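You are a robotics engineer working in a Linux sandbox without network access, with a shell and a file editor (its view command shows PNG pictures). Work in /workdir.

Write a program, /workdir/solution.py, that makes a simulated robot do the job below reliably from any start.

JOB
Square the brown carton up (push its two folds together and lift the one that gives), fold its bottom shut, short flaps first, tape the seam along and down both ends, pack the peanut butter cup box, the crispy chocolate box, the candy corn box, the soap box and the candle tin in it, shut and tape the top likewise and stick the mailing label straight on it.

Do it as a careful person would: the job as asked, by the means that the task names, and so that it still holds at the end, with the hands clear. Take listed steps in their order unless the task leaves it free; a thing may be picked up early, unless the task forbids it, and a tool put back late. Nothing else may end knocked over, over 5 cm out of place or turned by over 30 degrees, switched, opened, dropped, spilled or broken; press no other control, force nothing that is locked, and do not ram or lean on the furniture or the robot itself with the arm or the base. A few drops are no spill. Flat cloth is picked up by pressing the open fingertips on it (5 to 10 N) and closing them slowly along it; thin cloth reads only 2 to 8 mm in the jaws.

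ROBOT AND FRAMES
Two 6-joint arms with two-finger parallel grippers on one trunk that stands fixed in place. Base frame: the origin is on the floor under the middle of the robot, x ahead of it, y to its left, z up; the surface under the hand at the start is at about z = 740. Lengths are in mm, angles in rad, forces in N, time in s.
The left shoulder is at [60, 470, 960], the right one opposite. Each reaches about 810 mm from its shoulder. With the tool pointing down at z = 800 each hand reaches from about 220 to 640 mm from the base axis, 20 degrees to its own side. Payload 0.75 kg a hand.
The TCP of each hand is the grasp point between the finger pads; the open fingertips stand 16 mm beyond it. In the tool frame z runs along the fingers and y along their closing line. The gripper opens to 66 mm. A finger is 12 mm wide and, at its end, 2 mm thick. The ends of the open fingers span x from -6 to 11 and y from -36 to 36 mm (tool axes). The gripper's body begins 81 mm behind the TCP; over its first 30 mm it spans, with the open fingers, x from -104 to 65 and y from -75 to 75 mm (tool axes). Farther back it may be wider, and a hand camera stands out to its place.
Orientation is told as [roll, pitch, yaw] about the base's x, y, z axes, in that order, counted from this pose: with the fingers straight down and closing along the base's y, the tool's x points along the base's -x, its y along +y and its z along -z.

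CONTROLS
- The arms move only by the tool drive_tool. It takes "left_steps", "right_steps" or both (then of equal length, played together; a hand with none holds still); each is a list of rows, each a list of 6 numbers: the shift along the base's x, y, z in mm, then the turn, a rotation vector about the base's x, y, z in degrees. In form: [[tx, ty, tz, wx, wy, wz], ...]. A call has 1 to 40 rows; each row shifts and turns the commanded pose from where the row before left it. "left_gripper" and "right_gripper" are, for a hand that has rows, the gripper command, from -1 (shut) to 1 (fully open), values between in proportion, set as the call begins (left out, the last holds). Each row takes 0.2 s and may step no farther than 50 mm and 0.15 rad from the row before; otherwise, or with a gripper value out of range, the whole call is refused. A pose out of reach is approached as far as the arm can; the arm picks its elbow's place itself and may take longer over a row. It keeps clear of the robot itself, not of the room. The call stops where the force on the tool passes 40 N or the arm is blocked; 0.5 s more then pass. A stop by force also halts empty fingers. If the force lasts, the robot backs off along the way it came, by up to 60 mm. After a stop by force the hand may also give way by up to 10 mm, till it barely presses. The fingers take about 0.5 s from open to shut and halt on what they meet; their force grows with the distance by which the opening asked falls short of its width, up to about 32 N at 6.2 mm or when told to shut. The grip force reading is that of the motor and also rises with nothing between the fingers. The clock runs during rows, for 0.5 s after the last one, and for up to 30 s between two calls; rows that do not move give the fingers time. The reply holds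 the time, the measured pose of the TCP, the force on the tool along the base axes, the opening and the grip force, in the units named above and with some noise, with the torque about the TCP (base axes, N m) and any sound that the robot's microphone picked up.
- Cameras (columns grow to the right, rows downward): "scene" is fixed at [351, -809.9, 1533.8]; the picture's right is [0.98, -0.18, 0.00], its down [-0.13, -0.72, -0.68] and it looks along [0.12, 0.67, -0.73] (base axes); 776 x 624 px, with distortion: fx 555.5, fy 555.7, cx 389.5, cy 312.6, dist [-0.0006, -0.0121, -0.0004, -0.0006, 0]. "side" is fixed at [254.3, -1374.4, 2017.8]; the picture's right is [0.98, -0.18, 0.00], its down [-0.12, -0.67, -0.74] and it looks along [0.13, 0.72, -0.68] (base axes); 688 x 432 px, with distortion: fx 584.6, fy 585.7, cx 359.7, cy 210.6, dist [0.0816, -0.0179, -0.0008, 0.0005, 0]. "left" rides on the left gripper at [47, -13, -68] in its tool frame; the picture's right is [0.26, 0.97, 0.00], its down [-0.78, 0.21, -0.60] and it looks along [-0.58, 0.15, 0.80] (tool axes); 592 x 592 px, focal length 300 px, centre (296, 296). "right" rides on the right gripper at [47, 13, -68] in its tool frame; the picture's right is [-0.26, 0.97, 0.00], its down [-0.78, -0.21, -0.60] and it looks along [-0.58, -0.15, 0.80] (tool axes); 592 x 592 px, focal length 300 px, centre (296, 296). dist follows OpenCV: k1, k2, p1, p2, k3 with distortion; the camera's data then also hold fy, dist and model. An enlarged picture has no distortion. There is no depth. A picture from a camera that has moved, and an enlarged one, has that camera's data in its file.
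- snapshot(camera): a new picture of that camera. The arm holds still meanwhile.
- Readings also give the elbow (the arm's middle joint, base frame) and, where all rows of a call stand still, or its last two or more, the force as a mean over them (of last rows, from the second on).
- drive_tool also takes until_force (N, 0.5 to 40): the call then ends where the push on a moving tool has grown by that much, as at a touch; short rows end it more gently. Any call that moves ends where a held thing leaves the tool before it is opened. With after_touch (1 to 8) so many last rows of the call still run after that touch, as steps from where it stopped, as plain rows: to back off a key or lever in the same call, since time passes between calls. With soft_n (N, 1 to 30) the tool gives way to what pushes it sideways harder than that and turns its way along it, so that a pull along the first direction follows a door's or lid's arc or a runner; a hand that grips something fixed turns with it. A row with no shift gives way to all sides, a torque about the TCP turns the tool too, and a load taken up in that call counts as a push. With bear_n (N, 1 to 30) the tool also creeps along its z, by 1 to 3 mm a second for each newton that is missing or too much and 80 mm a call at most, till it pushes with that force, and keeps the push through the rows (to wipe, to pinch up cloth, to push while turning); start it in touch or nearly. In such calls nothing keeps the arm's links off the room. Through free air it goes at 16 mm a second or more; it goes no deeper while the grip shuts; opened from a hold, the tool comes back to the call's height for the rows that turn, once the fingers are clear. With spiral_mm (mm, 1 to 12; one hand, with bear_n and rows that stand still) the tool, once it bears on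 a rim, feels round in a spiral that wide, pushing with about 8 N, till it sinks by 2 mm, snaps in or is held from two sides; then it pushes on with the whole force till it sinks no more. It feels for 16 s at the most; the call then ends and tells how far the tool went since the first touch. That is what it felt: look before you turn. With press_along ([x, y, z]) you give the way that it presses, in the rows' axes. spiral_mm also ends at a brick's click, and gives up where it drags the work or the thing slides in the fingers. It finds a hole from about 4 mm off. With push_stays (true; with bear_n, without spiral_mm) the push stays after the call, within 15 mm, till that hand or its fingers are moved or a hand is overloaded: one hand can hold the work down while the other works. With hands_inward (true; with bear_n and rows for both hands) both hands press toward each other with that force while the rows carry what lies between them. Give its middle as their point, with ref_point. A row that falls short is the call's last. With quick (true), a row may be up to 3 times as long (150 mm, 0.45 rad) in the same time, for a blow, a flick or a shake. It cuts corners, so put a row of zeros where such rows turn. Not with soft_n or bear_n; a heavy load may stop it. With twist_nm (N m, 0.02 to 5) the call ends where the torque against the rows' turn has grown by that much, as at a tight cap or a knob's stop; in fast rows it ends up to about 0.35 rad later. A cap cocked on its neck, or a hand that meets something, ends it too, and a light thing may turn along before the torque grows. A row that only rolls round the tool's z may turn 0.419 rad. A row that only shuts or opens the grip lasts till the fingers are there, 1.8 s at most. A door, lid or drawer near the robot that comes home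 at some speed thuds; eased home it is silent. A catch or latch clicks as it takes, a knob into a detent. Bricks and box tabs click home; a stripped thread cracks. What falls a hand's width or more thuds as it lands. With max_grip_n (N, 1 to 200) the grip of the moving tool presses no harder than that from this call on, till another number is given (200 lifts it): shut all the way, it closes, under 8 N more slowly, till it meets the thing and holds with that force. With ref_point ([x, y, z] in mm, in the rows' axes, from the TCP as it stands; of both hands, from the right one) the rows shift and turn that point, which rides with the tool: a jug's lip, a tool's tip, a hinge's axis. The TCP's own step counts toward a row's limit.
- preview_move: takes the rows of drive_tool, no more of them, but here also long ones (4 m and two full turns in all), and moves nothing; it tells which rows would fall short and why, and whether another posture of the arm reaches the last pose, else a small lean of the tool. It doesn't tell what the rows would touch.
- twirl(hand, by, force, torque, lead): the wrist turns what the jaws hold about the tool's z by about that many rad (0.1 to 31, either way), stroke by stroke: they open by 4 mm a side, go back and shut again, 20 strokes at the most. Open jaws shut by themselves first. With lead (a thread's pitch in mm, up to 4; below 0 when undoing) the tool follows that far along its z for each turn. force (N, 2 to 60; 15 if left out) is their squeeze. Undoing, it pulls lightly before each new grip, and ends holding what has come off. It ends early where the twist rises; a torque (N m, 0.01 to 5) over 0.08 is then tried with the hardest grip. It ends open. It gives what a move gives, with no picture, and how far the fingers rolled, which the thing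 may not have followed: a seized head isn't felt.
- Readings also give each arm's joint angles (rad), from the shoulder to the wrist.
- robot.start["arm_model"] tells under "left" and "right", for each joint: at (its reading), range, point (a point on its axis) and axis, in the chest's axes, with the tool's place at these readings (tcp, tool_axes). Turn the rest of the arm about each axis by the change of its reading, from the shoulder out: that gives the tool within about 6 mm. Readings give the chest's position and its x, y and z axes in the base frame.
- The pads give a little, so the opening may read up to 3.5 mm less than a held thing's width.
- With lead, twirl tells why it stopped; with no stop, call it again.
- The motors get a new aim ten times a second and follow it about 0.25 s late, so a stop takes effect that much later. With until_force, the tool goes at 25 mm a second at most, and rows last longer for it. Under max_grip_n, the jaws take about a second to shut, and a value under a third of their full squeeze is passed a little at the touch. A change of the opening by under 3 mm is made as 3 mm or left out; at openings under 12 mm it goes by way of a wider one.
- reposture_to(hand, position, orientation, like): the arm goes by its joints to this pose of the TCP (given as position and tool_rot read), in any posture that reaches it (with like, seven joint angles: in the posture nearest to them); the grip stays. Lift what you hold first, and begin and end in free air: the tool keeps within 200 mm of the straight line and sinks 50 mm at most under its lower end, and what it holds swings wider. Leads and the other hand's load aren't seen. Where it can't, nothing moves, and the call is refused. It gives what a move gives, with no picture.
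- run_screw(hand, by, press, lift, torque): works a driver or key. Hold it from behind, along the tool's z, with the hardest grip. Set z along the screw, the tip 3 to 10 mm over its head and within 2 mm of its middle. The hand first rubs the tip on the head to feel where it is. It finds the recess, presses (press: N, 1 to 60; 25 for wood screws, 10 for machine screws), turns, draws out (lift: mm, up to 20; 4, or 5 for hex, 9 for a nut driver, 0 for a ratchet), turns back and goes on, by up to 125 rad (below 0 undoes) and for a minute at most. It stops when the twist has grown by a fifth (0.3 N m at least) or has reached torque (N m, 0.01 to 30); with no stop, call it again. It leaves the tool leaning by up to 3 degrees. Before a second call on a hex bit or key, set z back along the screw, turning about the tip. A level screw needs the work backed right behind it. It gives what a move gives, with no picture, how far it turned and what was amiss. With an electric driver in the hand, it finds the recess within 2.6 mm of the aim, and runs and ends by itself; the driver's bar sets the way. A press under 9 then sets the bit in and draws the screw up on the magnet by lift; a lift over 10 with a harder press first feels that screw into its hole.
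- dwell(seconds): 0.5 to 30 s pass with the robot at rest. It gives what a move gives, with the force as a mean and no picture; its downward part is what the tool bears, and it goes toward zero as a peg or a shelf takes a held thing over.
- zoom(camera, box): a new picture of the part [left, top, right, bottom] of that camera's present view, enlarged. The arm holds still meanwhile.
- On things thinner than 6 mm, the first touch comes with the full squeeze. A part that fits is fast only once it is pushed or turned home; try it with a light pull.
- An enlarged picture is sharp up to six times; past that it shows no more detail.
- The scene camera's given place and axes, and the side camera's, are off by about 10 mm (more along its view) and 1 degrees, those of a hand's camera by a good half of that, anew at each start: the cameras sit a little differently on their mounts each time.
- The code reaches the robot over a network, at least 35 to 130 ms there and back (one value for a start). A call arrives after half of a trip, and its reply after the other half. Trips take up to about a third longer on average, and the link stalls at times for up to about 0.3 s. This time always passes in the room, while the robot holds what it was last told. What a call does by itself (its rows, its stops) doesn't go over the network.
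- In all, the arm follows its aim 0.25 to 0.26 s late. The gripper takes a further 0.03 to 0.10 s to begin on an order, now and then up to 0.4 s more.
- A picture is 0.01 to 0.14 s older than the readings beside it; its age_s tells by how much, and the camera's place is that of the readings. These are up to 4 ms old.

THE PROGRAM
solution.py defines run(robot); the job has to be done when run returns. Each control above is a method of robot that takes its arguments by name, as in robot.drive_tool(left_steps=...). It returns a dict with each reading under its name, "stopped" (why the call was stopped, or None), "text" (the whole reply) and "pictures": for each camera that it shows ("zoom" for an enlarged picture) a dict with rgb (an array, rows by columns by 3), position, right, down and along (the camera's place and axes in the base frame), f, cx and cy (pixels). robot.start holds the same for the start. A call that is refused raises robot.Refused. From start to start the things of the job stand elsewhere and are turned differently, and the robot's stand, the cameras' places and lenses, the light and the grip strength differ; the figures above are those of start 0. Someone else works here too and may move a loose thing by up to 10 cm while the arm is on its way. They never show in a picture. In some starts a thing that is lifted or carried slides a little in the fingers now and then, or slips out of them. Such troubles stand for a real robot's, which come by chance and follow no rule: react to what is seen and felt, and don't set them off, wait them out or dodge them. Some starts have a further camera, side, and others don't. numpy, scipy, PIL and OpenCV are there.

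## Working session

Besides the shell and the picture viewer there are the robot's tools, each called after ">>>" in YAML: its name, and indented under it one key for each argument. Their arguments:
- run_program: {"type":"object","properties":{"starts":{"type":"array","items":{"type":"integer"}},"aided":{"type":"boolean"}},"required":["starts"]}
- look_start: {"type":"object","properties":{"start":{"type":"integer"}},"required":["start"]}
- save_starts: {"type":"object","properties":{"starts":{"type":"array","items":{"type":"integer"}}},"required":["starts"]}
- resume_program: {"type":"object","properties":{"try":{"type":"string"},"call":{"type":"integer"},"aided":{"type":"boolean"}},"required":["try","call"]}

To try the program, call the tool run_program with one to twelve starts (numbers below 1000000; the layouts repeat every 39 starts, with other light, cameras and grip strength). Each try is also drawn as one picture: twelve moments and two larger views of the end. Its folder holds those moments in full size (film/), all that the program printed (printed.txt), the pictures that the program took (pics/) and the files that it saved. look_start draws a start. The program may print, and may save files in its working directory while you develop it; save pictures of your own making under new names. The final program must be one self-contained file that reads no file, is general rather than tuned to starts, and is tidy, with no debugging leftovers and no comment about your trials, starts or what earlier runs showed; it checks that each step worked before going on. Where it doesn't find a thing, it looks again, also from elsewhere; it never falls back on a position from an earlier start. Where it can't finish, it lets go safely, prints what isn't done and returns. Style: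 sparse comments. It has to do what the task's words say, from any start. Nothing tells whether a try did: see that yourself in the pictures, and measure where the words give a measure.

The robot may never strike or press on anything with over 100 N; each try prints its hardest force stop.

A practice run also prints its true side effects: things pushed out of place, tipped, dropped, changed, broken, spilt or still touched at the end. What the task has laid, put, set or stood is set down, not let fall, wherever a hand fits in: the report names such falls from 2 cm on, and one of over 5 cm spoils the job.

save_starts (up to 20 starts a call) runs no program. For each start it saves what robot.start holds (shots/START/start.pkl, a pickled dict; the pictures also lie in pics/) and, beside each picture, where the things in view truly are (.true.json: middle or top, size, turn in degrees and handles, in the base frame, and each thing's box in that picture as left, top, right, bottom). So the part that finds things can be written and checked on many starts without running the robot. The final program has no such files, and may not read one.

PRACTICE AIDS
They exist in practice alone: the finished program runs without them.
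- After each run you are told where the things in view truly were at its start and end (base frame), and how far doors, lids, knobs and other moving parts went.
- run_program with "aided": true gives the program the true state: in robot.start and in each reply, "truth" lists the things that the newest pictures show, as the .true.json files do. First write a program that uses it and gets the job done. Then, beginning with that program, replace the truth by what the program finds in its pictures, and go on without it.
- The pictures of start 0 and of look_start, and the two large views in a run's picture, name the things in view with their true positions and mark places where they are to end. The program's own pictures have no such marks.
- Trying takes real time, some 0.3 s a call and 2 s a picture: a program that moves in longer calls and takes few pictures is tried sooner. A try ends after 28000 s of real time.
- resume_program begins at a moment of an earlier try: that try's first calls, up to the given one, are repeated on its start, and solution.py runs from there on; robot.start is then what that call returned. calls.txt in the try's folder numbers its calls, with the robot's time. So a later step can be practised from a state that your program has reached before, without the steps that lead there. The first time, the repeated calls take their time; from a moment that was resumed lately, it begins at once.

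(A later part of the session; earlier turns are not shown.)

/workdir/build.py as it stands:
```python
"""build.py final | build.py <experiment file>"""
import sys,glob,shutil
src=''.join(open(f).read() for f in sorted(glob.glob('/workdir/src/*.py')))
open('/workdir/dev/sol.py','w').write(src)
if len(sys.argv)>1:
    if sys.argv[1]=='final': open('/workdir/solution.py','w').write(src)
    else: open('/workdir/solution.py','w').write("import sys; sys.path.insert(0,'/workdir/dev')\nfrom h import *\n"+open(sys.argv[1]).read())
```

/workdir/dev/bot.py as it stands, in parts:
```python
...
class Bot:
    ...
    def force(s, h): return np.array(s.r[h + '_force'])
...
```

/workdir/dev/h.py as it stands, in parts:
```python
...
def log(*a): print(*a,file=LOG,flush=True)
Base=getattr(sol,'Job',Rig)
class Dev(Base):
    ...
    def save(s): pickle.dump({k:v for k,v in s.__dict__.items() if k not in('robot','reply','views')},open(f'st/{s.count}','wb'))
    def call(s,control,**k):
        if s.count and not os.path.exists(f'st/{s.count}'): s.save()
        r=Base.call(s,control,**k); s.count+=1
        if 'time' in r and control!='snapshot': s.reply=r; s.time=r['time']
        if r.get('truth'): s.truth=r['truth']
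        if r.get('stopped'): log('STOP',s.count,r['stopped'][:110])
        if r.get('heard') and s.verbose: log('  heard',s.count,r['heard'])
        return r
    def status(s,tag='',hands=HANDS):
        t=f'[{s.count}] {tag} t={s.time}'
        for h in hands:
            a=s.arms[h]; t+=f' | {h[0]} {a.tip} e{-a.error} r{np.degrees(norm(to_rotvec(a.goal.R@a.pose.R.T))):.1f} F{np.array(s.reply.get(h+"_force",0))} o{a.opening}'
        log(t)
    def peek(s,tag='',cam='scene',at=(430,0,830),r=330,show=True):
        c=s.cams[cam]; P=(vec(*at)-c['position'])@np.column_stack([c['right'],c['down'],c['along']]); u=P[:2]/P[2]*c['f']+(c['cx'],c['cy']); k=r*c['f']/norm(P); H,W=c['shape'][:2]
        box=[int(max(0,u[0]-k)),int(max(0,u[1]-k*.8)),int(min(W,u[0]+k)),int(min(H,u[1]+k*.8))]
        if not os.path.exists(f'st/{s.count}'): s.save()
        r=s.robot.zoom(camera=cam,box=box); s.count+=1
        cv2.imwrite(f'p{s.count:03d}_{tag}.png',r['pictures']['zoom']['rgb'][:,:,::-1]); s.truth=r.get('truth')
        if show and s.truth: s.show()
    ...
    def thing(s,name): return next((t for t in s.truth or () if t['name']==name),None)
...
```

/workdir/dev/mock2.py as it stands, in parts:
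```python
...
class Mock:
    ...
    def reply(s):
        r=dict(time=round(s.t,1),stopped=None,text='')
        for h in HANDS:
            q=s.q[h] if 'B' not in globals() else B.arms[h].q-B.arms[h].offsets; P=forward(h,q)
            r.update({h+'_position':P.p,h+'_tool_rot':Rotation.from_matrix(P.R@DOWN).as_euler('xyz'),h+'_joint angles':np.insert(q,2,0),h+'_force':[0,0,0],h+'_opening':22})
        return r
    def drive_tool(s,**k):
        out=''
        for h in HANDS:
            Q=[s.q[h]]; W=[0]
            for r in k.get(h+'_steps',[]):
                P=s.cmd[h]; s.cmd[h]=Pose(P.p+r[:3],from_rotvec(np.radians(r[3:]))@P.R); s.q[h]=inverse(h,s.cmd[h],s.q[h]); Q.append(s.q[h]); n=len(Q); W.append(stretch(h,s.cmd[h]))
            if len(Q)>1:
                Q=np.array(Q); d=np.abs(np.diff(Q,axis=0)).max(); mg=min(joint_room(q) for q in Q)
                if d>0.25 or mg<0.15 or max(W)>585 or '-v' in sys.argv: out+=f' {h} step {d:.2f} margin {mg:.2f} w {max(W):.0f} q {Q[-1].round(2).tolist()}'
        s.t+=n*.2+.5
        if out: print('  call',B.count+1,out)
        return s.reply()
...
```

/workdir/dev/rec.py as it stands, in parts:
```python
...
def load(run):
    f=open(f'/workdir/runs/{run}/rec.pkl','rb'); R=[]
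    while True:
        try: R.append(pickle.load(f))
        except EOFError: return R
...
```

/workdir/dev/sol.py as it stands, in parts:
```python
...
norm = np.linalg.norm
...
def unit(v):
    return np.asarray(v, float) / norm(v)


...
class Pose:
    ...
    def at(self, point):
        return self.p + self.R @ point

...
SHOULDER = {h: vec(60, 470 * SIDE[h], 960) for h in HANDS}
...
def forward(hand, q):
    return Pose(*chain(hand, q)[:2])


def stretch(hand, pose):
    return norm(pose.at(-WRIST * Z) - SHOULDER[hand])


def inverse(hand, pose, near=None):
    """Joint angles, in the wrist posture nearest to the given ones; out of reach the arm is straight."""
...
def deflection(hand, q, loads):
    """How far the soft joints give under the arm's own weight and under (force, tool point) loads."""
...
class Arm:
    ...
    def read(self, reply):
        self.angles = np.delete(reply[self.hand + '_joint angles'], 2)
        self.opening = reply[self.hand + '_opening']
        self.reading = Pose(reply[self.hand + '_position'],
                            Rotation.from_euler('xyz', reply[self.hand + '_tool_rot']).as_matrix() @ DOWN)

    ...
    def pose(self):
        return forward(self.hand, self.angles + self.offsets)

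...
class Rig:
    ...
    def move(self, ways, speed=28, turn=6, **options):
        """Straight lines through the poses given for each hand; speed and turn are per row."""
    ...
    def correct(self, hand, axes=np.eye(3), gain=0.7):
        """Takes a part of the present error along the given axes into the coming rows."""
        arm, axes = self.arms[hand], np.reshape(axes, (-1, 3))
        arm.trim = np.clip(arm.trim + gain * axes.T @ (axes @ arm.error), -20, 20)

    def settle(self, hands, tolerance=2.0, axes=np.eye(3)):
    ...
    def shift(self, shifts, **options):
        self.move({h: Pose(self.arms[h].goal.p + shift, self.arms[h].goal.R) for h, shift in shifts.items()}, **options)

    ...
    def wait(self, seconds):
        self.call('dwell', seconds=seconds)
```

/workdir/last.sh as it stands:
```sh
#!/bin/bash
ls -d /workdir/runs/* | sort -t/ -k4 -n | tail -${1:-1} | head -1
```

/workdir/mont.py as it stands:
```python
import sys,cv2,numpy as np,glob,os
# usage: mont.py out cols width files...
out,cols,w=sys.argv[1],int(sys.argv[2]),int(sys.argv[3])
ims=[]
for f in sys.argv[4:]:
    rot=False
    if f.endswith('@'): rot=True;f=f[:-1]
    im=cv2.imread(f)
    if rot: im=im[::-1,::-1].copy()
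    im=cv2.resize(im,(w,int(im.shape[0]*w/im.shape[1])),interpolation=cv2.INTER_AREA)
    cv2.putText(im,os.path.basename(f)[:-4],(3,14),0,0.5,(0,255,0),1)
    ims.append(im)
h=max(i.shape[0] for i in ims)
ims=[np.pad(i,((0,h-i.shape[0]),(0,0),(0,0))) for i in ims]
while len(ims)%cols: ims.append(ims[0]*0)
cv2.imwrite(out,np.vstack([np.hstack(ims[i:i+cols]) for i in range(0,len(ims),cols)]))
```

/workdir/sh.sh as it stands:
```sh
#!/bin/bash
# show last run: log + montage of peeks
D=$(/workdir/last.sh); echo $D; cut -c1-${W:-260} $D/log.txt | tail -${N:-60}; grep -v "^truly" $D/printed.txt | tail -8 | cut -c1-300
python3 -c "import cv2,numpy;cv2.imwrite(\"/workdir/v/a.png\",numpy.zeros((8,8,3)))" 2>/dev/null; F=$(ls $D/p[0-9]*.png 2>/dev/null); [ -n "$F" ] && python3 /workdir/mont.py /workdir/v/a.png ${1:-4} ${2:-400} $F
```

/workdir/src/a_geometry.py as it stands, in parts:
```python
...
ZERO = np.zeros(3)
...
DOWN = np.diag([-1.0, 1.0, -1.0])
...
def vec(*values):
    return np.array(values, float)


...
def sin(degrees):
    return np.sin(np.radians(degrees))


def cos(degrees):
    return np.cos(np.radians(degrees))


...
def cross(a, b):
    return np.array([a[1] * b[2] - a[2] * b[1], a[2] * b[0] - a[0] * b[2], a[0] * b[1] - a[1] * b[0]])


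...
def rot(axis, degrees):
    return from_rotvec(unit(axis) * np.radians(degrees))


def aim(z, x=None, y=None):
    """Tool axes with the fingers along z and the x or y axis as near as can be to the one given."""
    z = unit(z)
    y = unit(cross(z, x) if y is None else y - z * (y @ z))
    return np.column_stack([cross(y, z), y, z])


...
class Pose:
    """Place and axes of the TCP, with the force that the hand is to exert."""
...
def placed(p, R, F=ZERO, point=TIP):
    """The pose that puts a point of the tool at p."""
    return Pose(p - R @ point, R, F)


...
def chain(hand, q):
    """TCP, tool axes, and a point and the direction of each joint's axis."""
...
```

```bash
cd /workdir; W=220 ./sh.sh 4 400
```

```text
/workdir/runs/057_start16
[442] re t=827.5 | l [337.4  17.  967.7] e[ 0.5 -0.2 -7.3] r0.8 F[ 2.5 -4.8 -0.2] o66.0 | r [ 429.  -344.6  865.2] e[ 1.4  1.4 -0.6] r0.4 F[ 2.2  2.3 -1.3] o66.0
[443] pre t=829.5 | l [337.6  18.5 900.3] e[ 0.7  1.3 -0.7] r0.3 F[ 0.2 -1.6  2.1] o66.0 | r [ 426.3 -346.5  798.7] e[-1.3 -0.5 -2.2] r0.2 F[0.8 0.8 1.4] o66.0
[445] pre t=831.2 | l [336.4  17.4 899.9] e[-0.5  0.3 -1.1] r0.5 F[-1.5  5.1 -1.1] o66.0 | r [ 427.6 -345.4  801.8] e[0.  0.6 1. ] r0.2 F[-0.1  0.5 -3. ] o66.0
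[446] straddle t=833.5 | l [335.   16.3 846.5] e[-1.9 -0.9  1.5] r0.2 F[-3.2  3.2 17.2] o65.0 | r [ 427.7 -346.4  755. ] e[ 0.1 -0.4 -0.8] r0.2 F[-2.1 -0.1  2.9] o66.0
      C [358.0, -94.0, 792.0] y151.0 t90, back T=90, back wall=92, black tape gun [458.0, -330.0, 775.0] y-1.0 t0, front T=90, left T=90, left wall=88, right T=90, right wall=88
[448] grip t=835.7 | l [335.1  16.4 846.4] e[-1.8 -0.7  1.4] r0.2 F[-1.3  2.6 17.2] o65.0 | r [ 428.3 -345.6  754.8] e[ 0.7  0.4 -1.1] r0.4 F[-1.7 -0.4  0.2] o22.0
[449] lift t=839.1 | l [335.2  16.  846.5] e[-1.7 -1.1  1.5] r0.2 F[-2.5  3.  17. ] o65.2 | r [ 429.2 -345.6  895.9] e[1.6 0.4 0.1] r0.5 F[ 0.6 -0.4 -7.3] o21.8
[452] vert tnz [-197.7   -0.1  857.2] e [ 2.3 -0.1  2.2] trim [0. 0. 0.] lean -15.6 dq [  3.4 -15.1  10.3  -1.1  -1.3  -0.4] 21.8 
[454] near tnz [-157.7    0.1  802.3] e [2.3 0.1 3.3] trim [0. 0. 0.] lean -28.7 dq [  4.8 -20.5  16.8  -2.7  -5.    7.9] 21.8 
[455] near tnz [-158.8   -0.   800.4] e [ 1.2 -0.   1.4] trim [-1.6 -0.1 -2.3] lean -28.8 dq [  4.7 -22.   19.8  -0.6  -4.9   5.6] 21.8 
[456] pressA tnz [-133.5   -8.9  756.5] e [  2.5  -8.9 -42.5] trim [-1.6 -0.1 -2.3] lean -30.9 dq [-29.3  87.  -15.   -8.6  -5.2 -32.2] 22.0 
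      C [358.0, -94.0, 792.0] y151.0 t90, back T=90, back wall=92, black tape gun [601.0, -169.0, 853.0] y152.0 t92, front B=90, front T=90, left T=90, left wall=88, right T=90, right wall=88
STOP 458 stopped in row 5 (right hand): the arm was blocked; the commanded pose is now the measured one
    b.move(dict(right=list(way)),speed=speed,turn=1.6); say(tag); b.correct('right',axes,.5)
    ~~~~~~^^^^^^^^^^^^^^^^^^^^^^^^^^^^^^^^^^^^^^^^^^^^
  File "/workdir/dev/sol.py", line 256, in move
    self.drive({h: path[i:i + 40] for h, path in paths.items()}, **options)
    ~~~~~~~~~~^^^^^^^^^^^^^^^^^^^^^^^^^^^^^^^^^^^^^^^^^^^^^^^^^^^^^^^^^^^^^
  File "/workdir/dev/sol.py", line 243, in drive
    raise Trouble(stopped)
sol.Trouble: stopped in row 5 (right hand): the arm was blocked; the commanded pose is now the measured one
```

```bash
cd /workdir; cut -c1-210 runs/051_start16/log.txt | tail -22;  cut -c1-210 runs/052_start16/log.txt; python3 - <<'E'
import sys,os; sys.path.insert(0,'/workdir/dev'); os.chdir('/tmp')
from h import *
np.set_printoptions(precision=3)
for n in (452,453,454,455,456,457):
    try: d=pickle.load(open(f'/workdir/runs/057_start16/st/{n}','rb'))
    except: continue
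    a=d['arms']['right']; print(n,a.angles,inverse('right',a.sent,a.angles),stretch('right',a.sent),a.reading.at(-200*Z))
E
```

```text
[474] resumed t=888.3 | l [332.9  17.4 847.3] e[-3.7  0.8  2.3] r0.7 F[ 0.4  0.5 10.7] o65.5 | r [ 607.1 -113.9 1043.6] e[-0.6 -5.  -3.2] r1.3 F[-3.1 -1.1 -6.5] o21.8
[475]  t,n,z [-154.4   -1.9  783.3] phi -26.7 felt [-0.5  1.3  1.2] read [ 7.4 -7.5 -3.8] trim [-6.6 -5.2  7.7] 21.8 
[476] near t,n,z [-158.8   -0.4  780.3] phi -26.6 felt [0.2 0.  1.6] read [ 5.8 -4.8 -4.3] trim [-10.5  -3.9   4.7] 21.8 
[477] 2N t,n,z [-136.1   -2.9  756.4] phi -30.3 felt [-4.6  0.5  4.4] read [-28.8  23.4  -5.7] trim [-10.5  -1.9  20.6] 21.8 rip
[478]  t,n,z [-126.3    0.1  796.9] phi -29.3 felt [-4.   3.1  2.2] read [-8.   3.9 -8.9] trim [-10.5  -1.9  24.8] 22.5 rip
[478] resumed t=896.8 | l [332.4  17.3 847.3] e[-4.2  0.7  2.3] r0.7 F[-0.2  1.1 11.2] o65.5 | r [ 614.8 -121.1  931.7] e[-8.4  4.8 -6.1] r5.5 F[ 8.3 -0.9 -8.5] o22.5
STOP 479 stopped in row 3 (right hand): the force on the tool passed its limit at 40 N (the readings are from after the stop); the commanded pose is now the measured one
452 [ 0.267  0.742  0.819  0.841  1.169 -0.897] [ 0.264  0.726  0.796  0.859  1.168 -0.893] 579.0334717909856 [ 587.151 -326.024 1144.231]
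453 [ 0.267  0.742  0.819  0.841  1.169 -0.897] [ 0.238  0.909  0.755  1.021  1.249 -0.926] 582.5346950866051 [ 587.151 -326.024 1144.231]
454 [ 0.243  0.92   0.784  0.998  1.244 -0.929] [ 0.236  0.918  0.746  1.021  1.251 -0.927] 583.2797723021323 [ 615.316 -332.774 1055.016]
455 [ 0.241  0.927  0.778  1.     1.246 -0.932] [ 0.291  0.804  0.942  1.054  1.182 -0.957] 564.3914535558453 [ 616.641 -333.616 1052.03 ]
456 [ 0.262  0.922  0.939  1.026  1.175 -1.002] [ 0.291  0.804  0.942  1.054  1.182 -0.957] 564.3914535558453 [ 603.06  -324.668 1008.526]
457 [ 0.262  0.922  0.939  1.026  1.175 -1.002] [ 0.297  0.786  0.816  1.004  1.249 -0.828] 577.2232256409387 [ 603.06  -324.668 1008.526]
```

View /workdir/v/a.png

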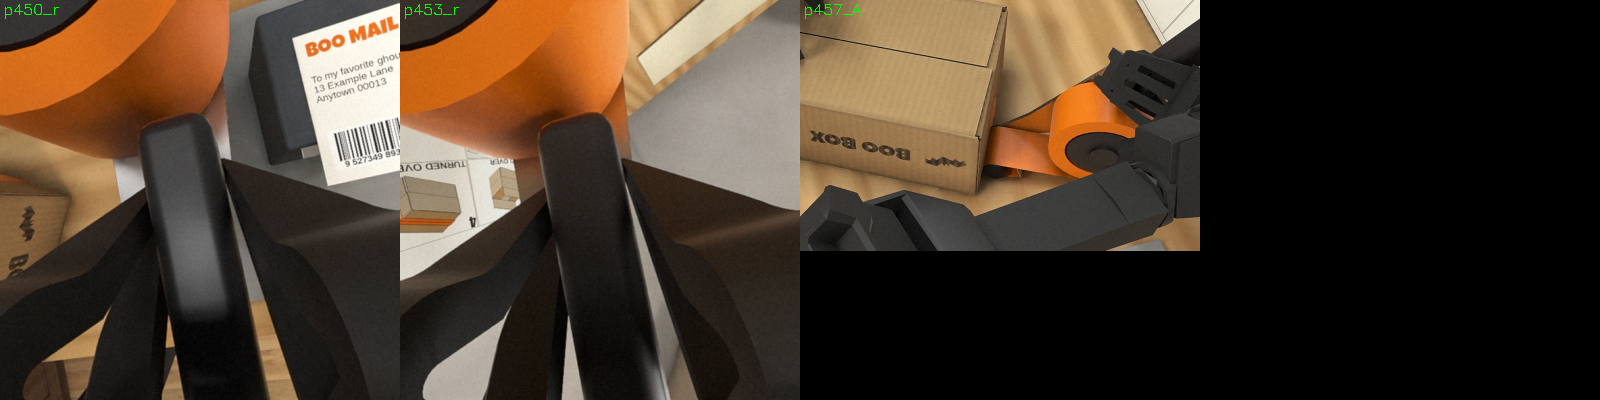

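```bash
cd /workdir; python3 - <<'E'
import re
s=open('dev/h.py').read()
s=s.replace("""        if s.count and not os.path.exists(f'st/{s.count}'): s.save()
        r=Base.call""","""        if control in('snapshot','dwell'): s.keep()
        r=Base.call""")
s=s.replace("""    def call(s,control,**k):""","""    def keep(s):
        if s.count and not os.path.exists(f'st/{s.count}'): s.save()
    def drive(s,*a,**k): s.keep(); return Base.drive(s,*a,**k)
    def reposture(s,*a,**k): s.keep(); return Base.reposture(s,*a,**k)
    def call(s,control,**k):""")
open('dev/h.py','w').write(s)
import sys,os,pickle; sys.path.insert(0,'/workdir/dev'); os.chdir('/tmp')
import h
a=pickle.load(open('/workdir/runs/057_start16/st/451','rb')); b=pickle.load(open('/workdir/runs/057_start16/st/452','rb'))
print(a['count'],b['count'],b['arms']['right'].sent.p,a['arms']['right'].sent.p)
E
cat > exp/e2.py <<'E'
def run(robot):
    b=Dev(robot,'057_start16',452); R=b.arms['right']
    def say(tag):
        q=R.angles; d=q-inverse('right',R.sent,q)-deflection('right',q+R.offsets,R.loads); w=R.pose.at(-200*Z)-SHOULDER['right']
        log(f'[{b.count}] {tag} r {norm(w[:2]):.0f} z {w[2]:.0f} e',-R.error,'dq',d*1000,'q2 %.2f'%q[1],b.reply['right_force'])
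    g=R.goal; w=g.at(-200*Z)-SHOULDER['right']; u=unit(w*(1,1,0)); r0=norm(w[:2])
    P=lambda r,z: g+u*(r-r0)+Z*(z-w[2])
    try:
        b.move(dict(right=P(r0,w[2]+25)),speed=6); say('up')
        b.move(dict(right=P(500,230)),speed=6); say('in')
        for r in (500,520,540,555,570):
            z=min(200,np.sqrt(588**2-r*r))
            b.move(dict(right=P(r,z)),speed=8); b.move(dict(right=P(r,z-25)),speed=8); say('down')
            b.move(dict(right=P(r,z)),speed=5); say('up'); b.wait(1); say('wait')
    except Trouble: say('stop')
E
python3 build.py exp/e2.py && python3 dev/mock2.py; cat runs/057_start16/calls.txt | tail -12
```

```text
451 452 [ 630.  -171.9 1042.8] [ 630.  -171.9 1042.8]
  call 453  right step 0.04 margin 0.48 w 587 q [0.26, 0.74, 0.7, 0.82, 1.23, -0.82]
  call 467  right step 0.05 margin 0.45 w 589 q [0.26, 0.78, 0.66, 0.83, 1.22, -0.83]
  call 468  right step 0.04 margin 0.45 w 586 q [0.26, 0.75, 0.78, 0.86, 1.15, -0.91]
  call 469  right step 0.03 margin 0.45 w 589 q [0.26, 0.78, 0.66, 0.83, 1.22, -0.83]
  call 471  right step 0.02 margin 0.36 w 590 q [0.26, 0.86, 0.66, 0.86, 1.15, -0.91]
  call 472  right step 0.04 margin 0.35 w 587 q [0.26, 0.87, 0.75, 0.89, 1.11, -0.97]
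  call 473  right step 0.03 margin 0.35 w 590 q [0.26, 0.84, 0.66, 0.85, 1.16, -0.9]
mock ok 33
447 833.6 s snapshot
448 835.7 s drive_tool
449 839.1 s drive_tool
450 839.3 s snapshot
451 848.0 s drive_tool
452 849.8 s drive_tool
453 850.0 s snapshot
454 852.3 s drive_tool
455 853.1 s drive_tool
456 855.0 s drive_tool
457 855.1 s zoom
458 856.9 s drive_tool
```

>>> resume_program:
  try: "057_start16"
  call: 452

```text
start 16: the program ran to its end; ended at 885 s after 22 calls; force stops 0; side effects: parcel gun is still touched; parcel back top is still touched; parcel front top is still touched; picture: runs/058_start16/film.png
truly, at the start (base frame, mm): brown carton middle [439.0, 75.0, 742.0], turned -90.0 degrees; peanut butter cup box middle [611.0, 437.0, 760.0], turned -6.0 degrees; brown carton inside top [394.0, 75.0, 828.0], turned -90.0 degrees; crispy chocolate box middle [601.0, 345.0, 759.0], turned -4.0 degrees; candy corn box middle [477.0, 452.0, 761.0], turned -9.0 degrees; soap box middle [472.0, 359.0, 761.0], turned -6.0 degrees; candle tin middle [384.0, 408.0, 764.0], turned -96.0 degrees; mailing label middle [464.0, -469.0, 821.0], turned -90.0 degrees; brown carton back bottom flap middle [345.0, -95.0, 752.0], turned to 0.0 degrees (shut 90.0, open 0.0); brown carton front bottom flap middle [345.0, 75.0, 742.0], turned to 0.0 degrees (shut 90.0, open 0.0); brown carton left bottom flap middle [349.0, 110.0, 749.0], turned to 0.0 degrees (shut 90.0, open 0.0); brown carton back wall middle [439.0, -95.0, 752.0], turned to 178.0 degrees (shut 90.0, open 0.0); brown carton right bottom flap middle [349.0, -130.0, 745.0], turned to -0.0 degrees (shut 90.0, open 0.0); brown carton left wall middle [439.0, 110.0, 749.0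], turned to 2.0 degrees (shut 90.0, open 0.0); brown carton right wall middle [439.0, -130.0, 745.0], turned to 2.0 degrees (shut 90.0, open 0.0); brown carton back top flap middle [533.0, -95.0, 752.0], turned to 0.0 degrees (shut 90.0, open 0.0)
truly, at the end (base frame, mm): brown carton middle [358.0, -94.0, 792.0], turned 151.0 degrees; mailing label middle [464.0, -469.0, 821.0], turned -90.0 degrees; brown carton right top flap middle [330.0, 23.0, 839.0], turned to 90.0 degrees (shut 90.0, open 0.0); black tape gun middle [654.0, -182.0, 936.0], turned 142.0 degrees; brown carton right wall middle [292.0, 43.0, 792.0], turned to 87.7 degrees (shut 90.0, open 0.0); brown carton back top flap middle [417.0, 22.0, 843.0], turned to 90.3 degrees (shut 90.0, open 0.0); brown carton front top flap middle [380.0, -57.0, 843.0], turned to 90.3 degrees (shut 90.0, open 0.0); brown carton back wall middle [438.0, 60.0, 792.0], turned to 92.3 degrees (shut 90.0, open 0.0); brown carton left top flap middle [466.0, -57.0, 839.0], turned to 90.3 degrees (shut 90.0, open 0.0); brown carton left wall middle [504.0, -77.0, 792.0], turned to 87.7 degrees (shut 90.0, open 0.0); carton leaflet middle [829.0, -10.0, 873.0], turned -90.0 degrees; tool board middle [459.0, -395.0, 743.0], turned -90.0 degrees; label feeder middle [490.0, -469.0, 783.0], turned -90.0 degrees; treat board middle [512.0, 403.0, 743.0], turned -96.0 degrees
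truly, parts that move: brown carton back bottom flap turns from 90 (shut) to 0 (open) degrees: 0 at the start, 0 to 0 on the way, 0 at the end; brown carton front bottom flap turns from 90 (shut) to 0 (open) degrees: 0 at the start, 0 to 0 on the way, 0 at the end; brown carton left bottom flap turns from 90 (shut) to 0 (open) degrees: 0 at the start, 0 to 0 on the way, 0 at the end; brown carton back wall turns from 90 (shut) to 0 (open) degrees: 178 at the start, 92.3 to 178 on the way, 92.3 at the end; brown carton right bottom flap turns from 90 (shut) to 0 (open) degrees: -0 at the start, -0 to -0 on the way, -0 at the end; brown carton left wall turns from 90 (shut) to 0 (open) degrees: 2 at the start, 2 to 87.7 on the way, 87.7 at the end; brown carton right wall turns from 90 (shut) to 0 (open) degrees: 2 at the start, 2 to 87.7 on the way, 87.7 at the end; brown carton back top flap turns from 90 (shut) to 0 (open) degrees: 0 at the start, 0 to 90.3 on the way, 90.3 at the end
```

```bash
cd /workdir; W=220 ./sh.sh 4 400
```

```text
/workdir/runs/058_start16
[453] up r 547 z 209 e [-1.6  1.3  3.5] dq [  1.5 -13.8   6.8  10.8  -0.5   2.3] q2 0.75 [-9.8, -2.4, -6.9]
[454] in r 502 z 225 e [ 0.1  0.2 -4.5] dq [ 1.6 20.9 -7.9 -1.8  2.7  8.3] q2 0.53 [9.7, 2.2, -2.7]
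[456] down r 499 z 177 e [0.  0.6 2.9] dq [  1.5 -15.   -8.5  -1.3   5.4  10.3] q2 0.53 [0.2, 0.1, -2.5]
[457] up r 502 z 194 e [-1.6  0.6 -5.4] dq [ 1.4 21.4 12.5 10.  -6.3 -1.3] q2 0.53 [1.3, 0.1, -7.1]
[458] wait r 502 z 194 e [-1.5  0.6 -4.8] dq [ 1.4 20.4 12.5 10.  -6.3 -1.3] q2 0.53 [1.1, 0.7, -7.1]
[460] down r 520 z 177 e [ 1.4 -0.5  3. ] dq [  0.5 -13.1 -14.   -5.5   6.4  13.1] q2 0.61 [1.8, -0.5, -2.2]
[461] up r 522 z 199 e [-0.6  1.  -0.1] dq [ 1.5 18.9 -0.4  7.3  0.9  5.2] q2 0.61 [1.8, -0.5, -6.6]
[462] wait r 522 z 199 e [-0.5  0.5 -0.5] dq [ 1.5 18.9 -0.4  5.3  0.9  5.2] q2 0.61 [3.4, 0.2, -4.4]
[464] down r 539 z 176 e [1.1 0.4 2.4] dq [  0.5 -15.5  -4.7   0.    0.1  10.2] q2 0.70 [1.2, -0.4, -1.5]
[465] up r 540 z 200 e [-0.7 -0.6  0.8] dq [  0.5 -12.2   9.    5.5  -2.6   1.5] q2 0.70 [-8.5, -2.1, -4.8]
[466] wait r 540 z 200 e [-0.3 -0.5  0.3] dq [  0.5 -10.2   7.    5.5  -2.6   1.5] q2 0.71 [-7.4, -1.9, -6.2]
[468] down r 556 z 171 e [1.7 0.  2.5] dq [  0.5  16.8 -23.9  -4.8   9.9  16.1] q2 0.79 [8.6, 2.5, -2.8]
[469] up r 555 z 194 e [ 0.  -0.   0.9] dq [ 0.5 -8.9  3.6  8.1 -1.3 -1.4] q2 0.80 [-10.1, -3.3, -4.6]
[470] wait r 555 z 195 e [ 0.6 -0.3  1.9] dq [ 0.5 -8.9 -0.4  6.1 -0.4  0.5] q2 0.80 [-10.0, -2.3, -6.7]
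[472] down r 570 z 122 e [ 2.  -0.4  2.8] dq [  0.5 -11.9 -14.9  -4.    5.8  10.2] q2 0.89 [1.5, 0.7, -2.1]
[473] up r 571 z 139 e [-1.2 -0.9 -5. ] dq [ 0.5 18.8 12.2  6.9 -5.5 -1.9] q2 0.89 [1.2, 1.2, -7.2]
[474] wait r 571 z 141 e [-0.7 -0.8 -3.2] dq [ 0.5 16.8 10.2  6.9 -4.6 -2. ] q2 0.89 [0.4, 0.0, -6.3]
```

```bash
cd /workdir; cat > exp/e2.py <<'E'
def run(robot):
    b=Dev(robot,'058_start16',473); R=b.arms['right']
    def say(tag):
        q=R.angles; d=q-inverse('right',R.sent,q)-deflection('right',q+R.offsets,R.loads); w=R.pose.at(-200*Z)-SHOULDER['right']
        log(f'[{b.count}] {tag} r {norm(w[:2]):.0f} z {w[2]:.0f} e',-R.error,'dq',d*1000,'q2 %.3f q3 %.3f'%(q[1],q[2]),b.reply['right_force'])
    q0=R.q.copy()
    def to(q2,q3):
        q=q0.copy(); q[1:3]=q2,q3; b.move(dict(right=forward('right',q)),speed=8); say(f'{q2} {q3}')
    try:
        for q2,q3 in((.84,.72),(.78,.72),(.72,.72),(.93,.78),(.88,.78),(.83,.78),(.78,.78),(.72,.78),(.66,.78),(.84,.92),(.78,.92),(.72,.92),(.66,.92)): to(q2,q3)
    except Trouble: say('stop')
E
python3 build.py exp/e2.py && python3 dev/mock2.py | tail -1; ls runs/058_start16/st | tail -3
```

```text
mock ok 27
471
472
473
```

>>> resume_program:
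  try: "058_start16"
  call: 473

```text
start 16: the program ran to its end; ended at 898 s after 8 calls; force stops 0; side effects: parcel gun is still touched; parcel back top is still touched; parcel front top is still touched; picture: runs/059_start16/film.png
truly, at the start (base frame, mm): brown carton middle [439.0, 75.0, 742.0], turned -90.0 degrees; peanut butter cup box middle [611.0, 437.0, 760.0], turned -6.0 degrees; brown carton inside top [394.0, 75.0, 828.0], turned -90.0 degrees; crispy chocolate box middle [601.0, 345.0, 759.0], turned -4.0 degrees; candy corn box middle [477.0, 452.0, 761.0], turned -9.0 degrees; soap box middle [472.0, 359.0, 761.0], turned -6.0 degrees; candle tin middle [384.0, 408.0, 764.0], turned -96.0 degrees; mailing label middle [464.0, -469.0, 821.0], turned -90.0 degrees; brown carton back bottom flap middle [345.0, -95.0, 752.0], turned to 0.0 degrees (shut 90.0, open 0.0); brown carton front bottom flap middle [345.0, 75.0, 742.0], turned to 0.0 degrees (shut 90.0, open 0.0); brown carton left bottom flap middle [349.0, 110.0, 749.0], turned to 0.0 degrees (shut 90.0, open 0.0); brown carton back wall middle [439.0, -95.0, 752.0], turned to 178.0 degrees (shut 90.0, open 0.0); brown carton right bottom flap middle [349.0, -130.0, 745.0], turned to -0.0 degrees (shut 90.0, open 0.0); brown carton left wall middle [439.0, 110.0, 749.0], turned to 2.0 degrees (shut 90.0, open 0.0); brown carton right wall middle [439.0, -130.0, 745.0], turned to 2.0 degrees (shut 90.0, open 0.0); brown carton back top flap middle [533.0, -95.0, 752.0], turned to 0.0 degrees (shut 90.0, open 0.0)
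truly, at the end (base frame, mm): brown carton middle [358.0, -94.0, 792.0], turned 151.0 degrees; mailing label middle [464.0, -469.0, 821.0], turned -90.0 degrees; brown carton right top flap middle [330.0, 23.0, 839.0], turned to 89.7 degrees (shut 90.0, open 0.0); black tape gun middle [638.0, -187.0, 915.0], turned 153.0 degrees; brown carton right wall middle [292.0, 43.0, 792.0], turned to 87.7 degrees (shut 90.0, open 0.0); brown carton back top flap middle [417.0, 22.0, 843.0], turned to 89.9 degrees (shut 90.0, open 0.0); brown carton front top flap middle [380.0, -57.0, 843.0], turned to 90.0 degrees (shut 90.0, open 0.0); brown carton back wall middle [438.0, 60.0, 792.0], turned to 92.3 degrees (shut 90.0, open 0.0); brown carton left top flap middle [466.0, -57.0, 839.0], turned to 90.2 degrees (shut 90.0, open 0.0); brown carton left wall middle [504.0, -77.0, 792.0], turned to 87.7 degrees (shut 90.0, open 0.0); carton leaflet middle [829.0, -10.0, 873.0], turned -90.0 degrees; tool board middle [459.0, -395.0, 743.0], turned -90.0 degrees; label feeder middle [490.0, -469.0, 783.0], turned -90.0 degrees; treat board middle [512.0, 403.0, 743.0], turned -96.0 degrees
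truly, parts that move: brown carton back bottom flap turns from 90 (shut) to 0 (open) degrees: 0 at the start, 0 to 0 on the way, 0 at the end; brown carton front bottom flap turns from 90 (shut) to 0 (open) degrees: 0 at the start, 0 to 0 on the way, 0 at the end; brown carton left bottom flap turns from 90 (shut) to 0 (open) degrees: 0 at the start, 0 to 0 on the way, 0 at the end; brown carton back wall turns from 90 (shut) to 0 (open) degrees: 178 at the start, 92.3 to 178 on the way, 92.3 at the end; brown carton right bottom flap turns from 90 (shut) to 0 (open) degrees: -0 at the start, -0 to -0 on the way, -0 at the end; brown carton left wall turns from 90 (shut) to 0 (open) degrees: 2 at the start, 2 to 87.7 on the way, 87.7 at the end; brown carton right wall turns from 90 (shut) to 0 (open) degrees: 2 at the start, 2 to 87.7 on the way, 87.7 at the end; brown carton back top flap turns from 90 (shut) to 0 (open) degrees: 0 at the start, 0 to 90.3 on the way, 89.9 at the end
```

```bash
cd /workdir; W=220 ./sh.sh 4 400
```

```text
/workdir/runs/059_start16
[474] 0.84 0.72 r 566 z 151 e [-2.3 -2.  -8.1] dq [  0.5  25.9 -10.6   1.6  -0.2   3.4] q2 0.855 q3 0.717 [11.9, 3.2, -3.5]
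[475] 0.78 0.72 r 555 z 186 e [-2.8 -1.3 -7.2] dq [ 0.5 24.8  6.3  3.8  1.6  5.4] q2 0.794 q3 0.717 [4.1, 1.1, -4.7]
[476] 0.72 0.72 r 543 z 218 e [-1.8 -2.3 -8.5] dq [ 0.6 26.2  4.1 -0.5  2.   5.8] q2 0.735 q3 0.716 [1.4, 1.4, -5.4]
[477] 0.93 0.78 r 573 z 91 e [-0.8 -0.9  2.4] dq [  0.5 -17.1  13.2   4.7  -2.5   1. ] q2 0.925 q3 0.784 [-9.9, -2.8, -4.1]
[478] 0.88 0.78 r 570 z 113 e [-0.3 -1.3 -5.1] dq [ 0.6 25.3 -0.8  1.4 -2.2  5.6] q2 0.894 q3 0.771 [5.0, 2.1, -7.1]
[479] 0.83 0.78 r 567 z 130 e [ -4.7  -2.  -17.1] dq [ 0.6 49.7 -7.8  1.6  6.8  8. ] q2 0.869 q3 0.763 [6.2, 2.0, -8.0]
[480] 0.78 0.78 r 567 z 130 e [ -9.2  -3.4 -46.5] dq [ 0.5 97.4 -4.5  3.7  2.5  2.1] q2 0.867 q3 0.766 [23.0, 6.1, -10.9]
STOP 481 stopped in row 3 (right hand): the arm was blocked; the commanded pose is now the measured one
[481] stop r 567 z 126 e [-0. -0. -0.] dq [  1.2 -30.1 -15.3  15.   -2.    6.3] q2 0.867 q3 0.778 [-7.8, -1.8, -4.8]
```

```bash
cd /workdir
python3 - <<'E'
s=open('/workdir/src/a_geometry.py').read()
s+='''

def shoulder_moment(hand, pose, loads=()):
    """The weight that the shoulder has to lift, in kg m."""
    p, R, points, axes = chain(hand, inverse(hand, pose))
    masses = [(1.16, points[2]), (0.55, points[3]), (1.12, p - 100 * R[:, 2])]
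    masses += [(-force[2] / 9.81, p + R @ point) for force, point in loads]
    return sum(mass * cross(point - points[1], -Z) @ axes[1] for mass, point in masses) / 1000
'''
open('/workdir/src/a_geometry.py','w').write(s)
s=open('/workdir/dev/mock2.py').read()
s=s.replace("W=[0]\n","W=[0]; M=[0]\n").replace("W.append(stretch(h,s.cmd[h]))","W.append(stretch(h,s.cmd[h])); M.append(shoulder_moment(h,B.arms[h].goal,B.arms[h].loads))").replace("max(W)>585 or","max(W)>590 or max(M)>1.5 or").replace("w {max(W):.0f}","w {max(W):.0f} M {max(M):.2f}")
open('/workdir/dev/mock2.py','w').write(s)
E
cat > exp/e1.py <<'E'
def run(robot):
    b=Dev(robot,'057_start16',452); b.watch=['black tape gun','C']
    L,R=b.arms['left'],b.arms['right']
    c=vec(398,-17,0); F=rot(Z,60.8); n,t=F@X,F@Y; top=845; K=np.array([t,n,Z])
    roller=R.point; Gt=Rotation.from_matrix([[0.652,0,0.758],[0,-1,0],[0.758,0,-0.652]]).as_matrix()
    def G(u,z,lean,F=ZERO,skew=0,side=0):
        A=rot(t,-skew)@rot(-n,lean)@np.column_stack([-Z,-t,-n])
        return placed(c+u*t+z*Z+side*n,A@Gt.T,F,roller)
    S=22
    W=lambda u,z,lean,F=ZERO: G(u,z,lean,F,S,-(z-top+25)*np.tan(np.radians(S)))
    def say(tag=''):
        A=R.pose.R@Gt; q=R.angles; d=q-inverse('right',R.sent,q)-deflection('right',q+R.offsets,R.loads)
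        log(f'[{b.count}] {tag} tnz',K@(R.tip-c),'e',K@-R.error,'trim',K@R.trim,'lean %.1f'%np.degrees(np.arctan2(-A[:,0]@t,-A[2,0])),'dq',d*1000,R.opening,b.heard); b.heard=''
    def pk(tag,cam='side'):
        b.peek(tag,at=R.tip,r=190,cam=cam,show=False); g=b.thing('black tape gun'); A=R.pose.R@Gt; C=b.thing('brown carton')
        if g: log('     gun err',K@(vec(*g['centre'])-R.tip-A@vec(-141,50,0)),'tilt',g['tilt'],'%.1f'%np.degrees(np.arccos(A[2,2])),C and (C['centre'],C['yaw']))
    z=top+12.5
    def roll(*way,tag='',axes=n,speed=5):
        b.move(dict(right=list(way)),speed=speed,turn=1.6); say(tag); b.correct('right',axes,.5)
    b.move(dict(right=[W(-170,top,-20),W(-155,top-46,-28)]),speed=10,turn=3); say('near'); b.settle(['right']); say('near'); pk('near')
    roll(W(-138,top-46,-28),W(-136,top-46,-28,2.5*t),tag='pressA',axes=[n,Z]); pk('A')
    roll(W(-136,top-25,-28,2.5*t),axes=[n,Z]); roll(W(-136,top-8,-28,2.5*t),axes=[n,Z]); pk('A2')
    roll(W(-141,top-6,-28),G(-141,z+12,-20,skew=12),G(-114,z+10,-5,skew=10),tag='over',axes=[n,t]); z+=4
    roll(G(-112,z,-4,-3.5*Z,10),tag='land')
    for u in (-85,-55): roll(G(u,z,np.interp(u,[-112,-55],[-4,15]),-3.5*Z,10))
    pk('top')
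    RL=aim(-n*sin(40)-Z*cos(40),y=-t)
    b.shift(dict(left=Z*30+t*30)); b.move(dict(left=[placed(c+68*n+60*t+(top+31)*Z,RL),placed(c+68*n+(top+16)*Z,RL)])); b.settle(['left'])
    b.move(dict(left=placed(c+68*n+top*Z,RL,-6*Z)),speed=6); b.status('held')
    for u in (-25,5,35,65,95,116): roll(G(u,z,np.interp(u,[-55,116],[15,42]),-3.5*Z,10))
    pk('top2')
    roll(G(116,z+8,42,skew=10),G(146,z+8,44,skew=15),W(146,top-10,45),tag='round',axes=[n,t,Z]); b.settle(['right'],3); say('round')
    roll(W(138,top-10,45),W(136,top-10,45,-2.5*t),tag='pressB',axes=[n,Z])
    roll(W(136,top-30,45,-2.5*t),axes=[n,Z]); roll(W(136,top-50,45,-2.5*t),axes=[n,Z]); pk('B','scene')
    roll(W(136,top-50,33,-2.5*t),tag='cut'); roll(W(160,top-50,30),tag='off'); roll(G(160,top+50,15,skew=10),speed=12)
    b.shift(dict(left=Z*60+n*50)); b.move(dict(left=Pose(vec(380,260,1020),DOWN))); pk('end'); b.peek('end',at=c+800*Z,r=200); b.wait(.5); b.save()
E
python3 build.py exp/e1.py && python3 dev/mock2.py
```

```text
  call 453  right step 0.10 margin 0.40 w 567 M 1.52 q [0.2, 0.83, 1.03, 1.26, 1.19, -1.25]
  call 466  left step 0.31 margin 0.46 w 542 M 1.20 q [0.61, 0.77, 1.12, 0.75, 1.25, -1.72]
mock ok 68
```

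>>> resume_program:
  try: "057_start16"
  call: 452
  aided: true

```text
start 16: the program ran to its end; ended at 924 s after 41 calls; force stops 0; side effects: parcel gun is still touched; picture: runs/060_start16/film.png
truly, at the start (base frame, mm): brown carton middle [439.0, 75.0, 742.0], turned -90.0 degrees; peanut butter cup box middle [611.0, 437.0, 760.0], turned -6.0 degrees; brown carton inside top [394.0, 75.0, 828.0], turned -90.0 degrees; crispy chocolate box middle [601.0, 345.0, 759.0], turned -4.0 degrees; candy corn box middle [477.0, 452.0, 761.0], turned -9.0 degrees; soap box middle [472.0, 359.0, 761.0], turned -6.0 degrees; candle tin middle [384.0, 408.0, 764.0], turned -96.0 degrees; mailing label middle [464.0, -469.0, 821.0], turned -90.0 degrees; brown carton back bottom flap middle [345.0, -95.0, 752.0], turned to 0.0 degrees (shut 90.0, open 0.0); brown carton front bottom flap middle [345.0, 75.0, 742.0], turned to 0.0 degrees (shut 90.0, open 0.0); brown carton left bottom flap middle [349.0, 110.0, 749.0], turned to 0.0 degrees (shut 90.0, open 0.0); brown carton back wall middle [439.0, -95.0, 752.0], turned to 178.0 degrees (shut 90.0, open 0.0); brown carton right bottom flap middle [349.0, -130.0, 745.0], turned to -0.0 degrees (shut 90.0, open 0.0); brown carton left wall middle [439.0, 110.0, 749.0], turned to 2.0 degrees (shut 90.0, open 0.0); brown carton right wall middle [439.0, -130.0, 745.0], turned to 2.0 degrees (shut 90.0, open 0.0); brown carton back top flap middle [533.0, -95.0, 752.0], turned to 0.0 degrees (shut 90.0, open 0.0)
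truly, at the end (base frame, mm): brown carton middle [365.0, -61.0, 792.0], turned 112.0 degrees; candle tin middle [419.0, -42.0, 791.0], turned -133.0 degrees; mailing label middle [464.0, -469.0, 821.0], turned -90.0 degrees; black tape gun middle [253.0, 28.0, 1040.0], turned -32.0 degrees; brown carton right top flap middle [417.0, 48.0, 840.0], turned to 88.9 degrees (shut 90.0, open 0.0); brown carton right wall middle [399.0, 88.0, 792.0], turned to 87.7 degrees (shut 90.0, open 0.0); brown carton front top flap middle [397.0, -48.0, 869.0], turned to 53.4 degrees (shut 90.0, open 0.0); brown carton back top flap middle [492.0, -3.0, 869.0], turned to 53.1 degrees (shut 90.0, open 0.0); treat board middle [512.0, 403.0, 743.0], turned -96.0 degrees; brown carton right bottom flap middle [417.0, 48.0, 745.0], turned to 89.7 degrees (shut 90.0, open 0.0); brown carton back wall middle [524.0, 10.0, 792.0], turned to 92.3 degrees (shut 90.0, open 0.0); brown carton left top flap middle [472.0, -99.0, 839.0], turned to 90.2 degrees (shut 90.0, open 0.0); brown carton back bottom flap middle [484.0, -6.0, 742.0], turned to 90.0 degrees (shut 90.0, open 0.0); brown carton left wall middle [490.0, -138.0, 792.0], turned to 87.7 degrees (shut 90.0, open 0.0)
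truly, parts that move: brown carton back bottom flap turns from 90 (shut) to 0 (open) degrees: 0 at the start, 0 to 90 on the way, 90 at the end; brown carton front bottom flap turns from 90 (shut) to 0 (open) degrees: 0 at the start, 0 to 90 on the way, 90 at the end; brown carton left bottom flap turns from 90 (shut) to 0 (open) degrees: 0 at the start, 0 to 0 on the way, 0 at the end; brown carton back wall turns from 90 (shut) to 0 (open) degrees: 178 at the start, 92.3 to 178 on the way, 92.3 at the end; brown carton right bottom flap turns from 90 (shut) to 0 (open) degrees: -0 at the start, -0 to 89.7 on the way, 89.7 at the end; brown carton left wall turns from 90 (shut) to 0 (open) degrees: 2 at the start, 2 to 87.7 on the way, 87.7 at the end; brown carton right wall turns from 90 (shut) to 0 (open) degrees: 2 at the start, 2 to 87.7 on the way, 87.7 at the end; brown carton back top flap turns from 90 (shut) to 0 (open) degrees: 0 at the start, 0 to 90.3 on the way, 53.1 at the end
```

```bash
cd /workdir; W=200 ./sh.sh 4 460
```

```text
/workdir/runs/060_start16
[453] near tnz [-156.7    7.5  802.3] e [-1.7 -1.   3.3] trim [0. 0. 0.] lean -30.2 dq [ -3.1 -18.5  17.    2.   -5.8   1.5] 21.8 
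[455] near tnz [-153.3    8.7  798.7] e [ 1.7  0.2 -0.3] trim [-0.5 -1.2 -3.6] lean -30.3 dq [  4.1 -16.8  -0.4   5.9  -5.3   3.6] 21.8 
     gun err [-4.  -9.2  0.6] tilt 104 112.3 ([358.0, -94.0, 792.0], 151.0)
[457] pressA tnz [-133.3    6.8  790.2] e [ 2.7 -1.7 -8.8] trim [-0.5 -1.2 -3.6] lean -30.6 dq [-22.3  22.8 -10.3  -1.8  -0.8 -26.4] 21.8 
     gun err [-3.4 -8.2  1.5] tilt 104 111.6 ([358.0, -94.0, 792.0], 151.0)
[459]  tnz [-133.2   -1.   816.1] e [ 2.8 -1.  -3.9] trim [-0.5 -0.3  0.8] lean -30.5 dq [-15.1  22.3 -12.8   2.5  -7.6 -35.6] 21.8 
[460]  tnz [-134.1   -7.6  834. ] e [ 1.9 -0.7 -3. ] trim [-0.5  0.2  2.8] lean -30.6 dq [-16.7  25.9 -14.3   3.6  -6.3 -37.1] 21.8 
     gun err [-2.4 -8.2  0.5] tilt 104 111.7 ([358.0, -94.0, 792.0], 151.0)
[462] over tnz [-112.1    0.3  866.8] e [ 1.9  0.3 -0.7] trim [-0.5  0.5  4.3] lean -5.6 dq [-1.5 21.6 -9.9  5.6  7.1 -0.6] 21.8 
[463] land tnz [-114.6   -1.5  856.4] e [-2.6 -1.5 -5.1] trim [-1.4  0.4  4.3] lean -4.0 dq [ -1.8  18.7 -13.2   5.5  -0.7  15.3] 21.8 
[464]  tnz [-85.9  -2.2 855.5] e [-0.9 -2.2 -6. ] trim [-1.4  1.1  4.3] lean 5.1 dq [  0.3  18.3 -11.3  -3.1   0.2   5. ] 21.8 
[465]  tnz [-54.4  -0.5 855.2] e [ 0.6 -0.5 -6.3] trim [-1.4  2.2  4.3] lean 14.7 dq [ -2.5  19.7 -11.8   7.6  -0.8  -7.8] 21.8 
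     gun err [-1.3 -8.9  3.5] tilt 90 99.0 ([358.0, -94.0, 792.0], 151.0)
[472] held t=884.0 | l [437.5  38.4 862.5] e[ 6.3 -3.9 17.5] r7.6 F[-6.7  6.6 28. ] o66.0 | r [446. -44. 860.] e[-0.  -0.2 -1.5] r0.5 F[ 2.1  2.9 -2.6] o21.8
[473]  tnz [-26.6   2.  862.7] e [-1.6  2.   1.2] trim [-1.4  2.5  4.3] lean 20.1 dq [ -3.4   8.3 -11.3  -1.  -14.5 -15.3] 21.8 
[474]  tnz [  2.   -1.1 861.8] e [-3.  -1.1  0.3] trim [-1.4  1.5  4.3] lean 24.9 dq [ -6.4 -16.2  -8.4   2.6 -11.1 -28.6] 21.8 
[475]  tnz [ 36.1   0.1 859.1] e [ 1.1  0.1 -2.4] trim [-1.4  2.1  4.3] lean 28.8 dq [ -4.  -12.4   8.1  -1.8  -7.9  -2.6] 21.8 
[476]  tnz [ 66.5  -2.  857.1] e [ 1.5 -2.  -4.4] trim [-1.4  2.   4.3] lean 33.3 dq [ -4.6 -12.9  10.1   6.2  -7.2 -12.8] 21.8 
[477]  tnz [ 96.9   0.1 857.4] e [ 1.9  0.1 -4.1] trim [-1.4  3.   4.3] lean 38.0 dq [ -4.4 -10.8   5.1   6.   -4.5 -14.6] 21.8 
[478]  tnz [119.    1.6 857.2] e [ 3.   1.6 -4.3] trim [-1.4  3.   4.3] lean 41.1 dq [-3.5 -9.3  3.9  0.8 -5.  -7.3] 21.8 
     gun err [ 1.8 -9.6  2.4] tilt 92 100.0 ([374.0, -84.0, 793.0], 113.0)
[480] round tnz [143.3  -4.  840.9] e [-2.7  2.   5.9] trim [-1.4  2.2  4.3] lean 47.4 dq [ -4.6 -12.  -13.2   7.6  -3.9 -17.2] 21.8 
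[481] round tnz [147.   -6.6 834.7] e [ 1.  -0.5 -0.3] trim [ 1.8 -0.3 -2.8] lean 47.4 dq [ -3.6 -13.8 -13.5   8.3  -3.3 -18.2] 21.8 
[482] pressB tnz [120.8  -6.6 832. ] e [-15.2  -0.5  -3. ] trim [ 1.8 -0.3 -2.8] lean 48.9 dq [-0.4 17.2 -9.1 -0.5 -1.7 -0.2] 21.8 
[483]  tnz [122.   -0.1 818.3] e [-14.   -2.1   3.3] trim [ 1.8 -0.  -1.3] lean 49.2 dq [  6.4 -12.7   4.8   4.8   5.3 -16.1] 21.8 
[484]  tnz [120.2   8.9 797.2] e [-15.8  -1.2   2.2] trim [ 1.8  1.1 -2.9] lean 49.3 dq [  5.2 -13.2   5.4   4.4   8.4 -14.9] 21.8 
     gun err [ 1.  -9.1  0.3] tilt 104 110.9 ([374.0, -84.0, 792.0], 113.0)
[486] cut tnz [117.1   9.6 789.4] e [-18.9  -0.5  -5.6] trim [ 1.8  1.7 -4. ] lean 37.8 dq [  3.1  22.8 -13.    3.4   6.5 -15.4] 21.8 
[487] off tnz [160.3  10.8 786.6] e [ 0.3  0.7 -8.4] trim [ 1.8  1.9 -4. ] lean 32.4 dq [ -2.7  22.2   4.8  -1.5   5.5 -14.9] 21.8 
[488]  tnz [159.6   2.1 886.6] e [-0.4  2.1 -8.4] trim [ 1.8  1.5 -4. ] lean 15.6 dq [  1.   16.7  15.5 -12.8 -12.6   7.9] 21.8 
     gun err [-0.  -8.5  3. ] tilt 90 100.1 ([365.0, -61.0, 792.0], 112.0)
      C [365.0, -61.0, 792.0] y112.0 t90, back B=90, back T=53, back wall=92, black tape gun [253.0, 28.0, 1039.0] y-32.0 t90, front T=53, left T=90, left wall=88, right B=90, right T=89, right wall=8
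```

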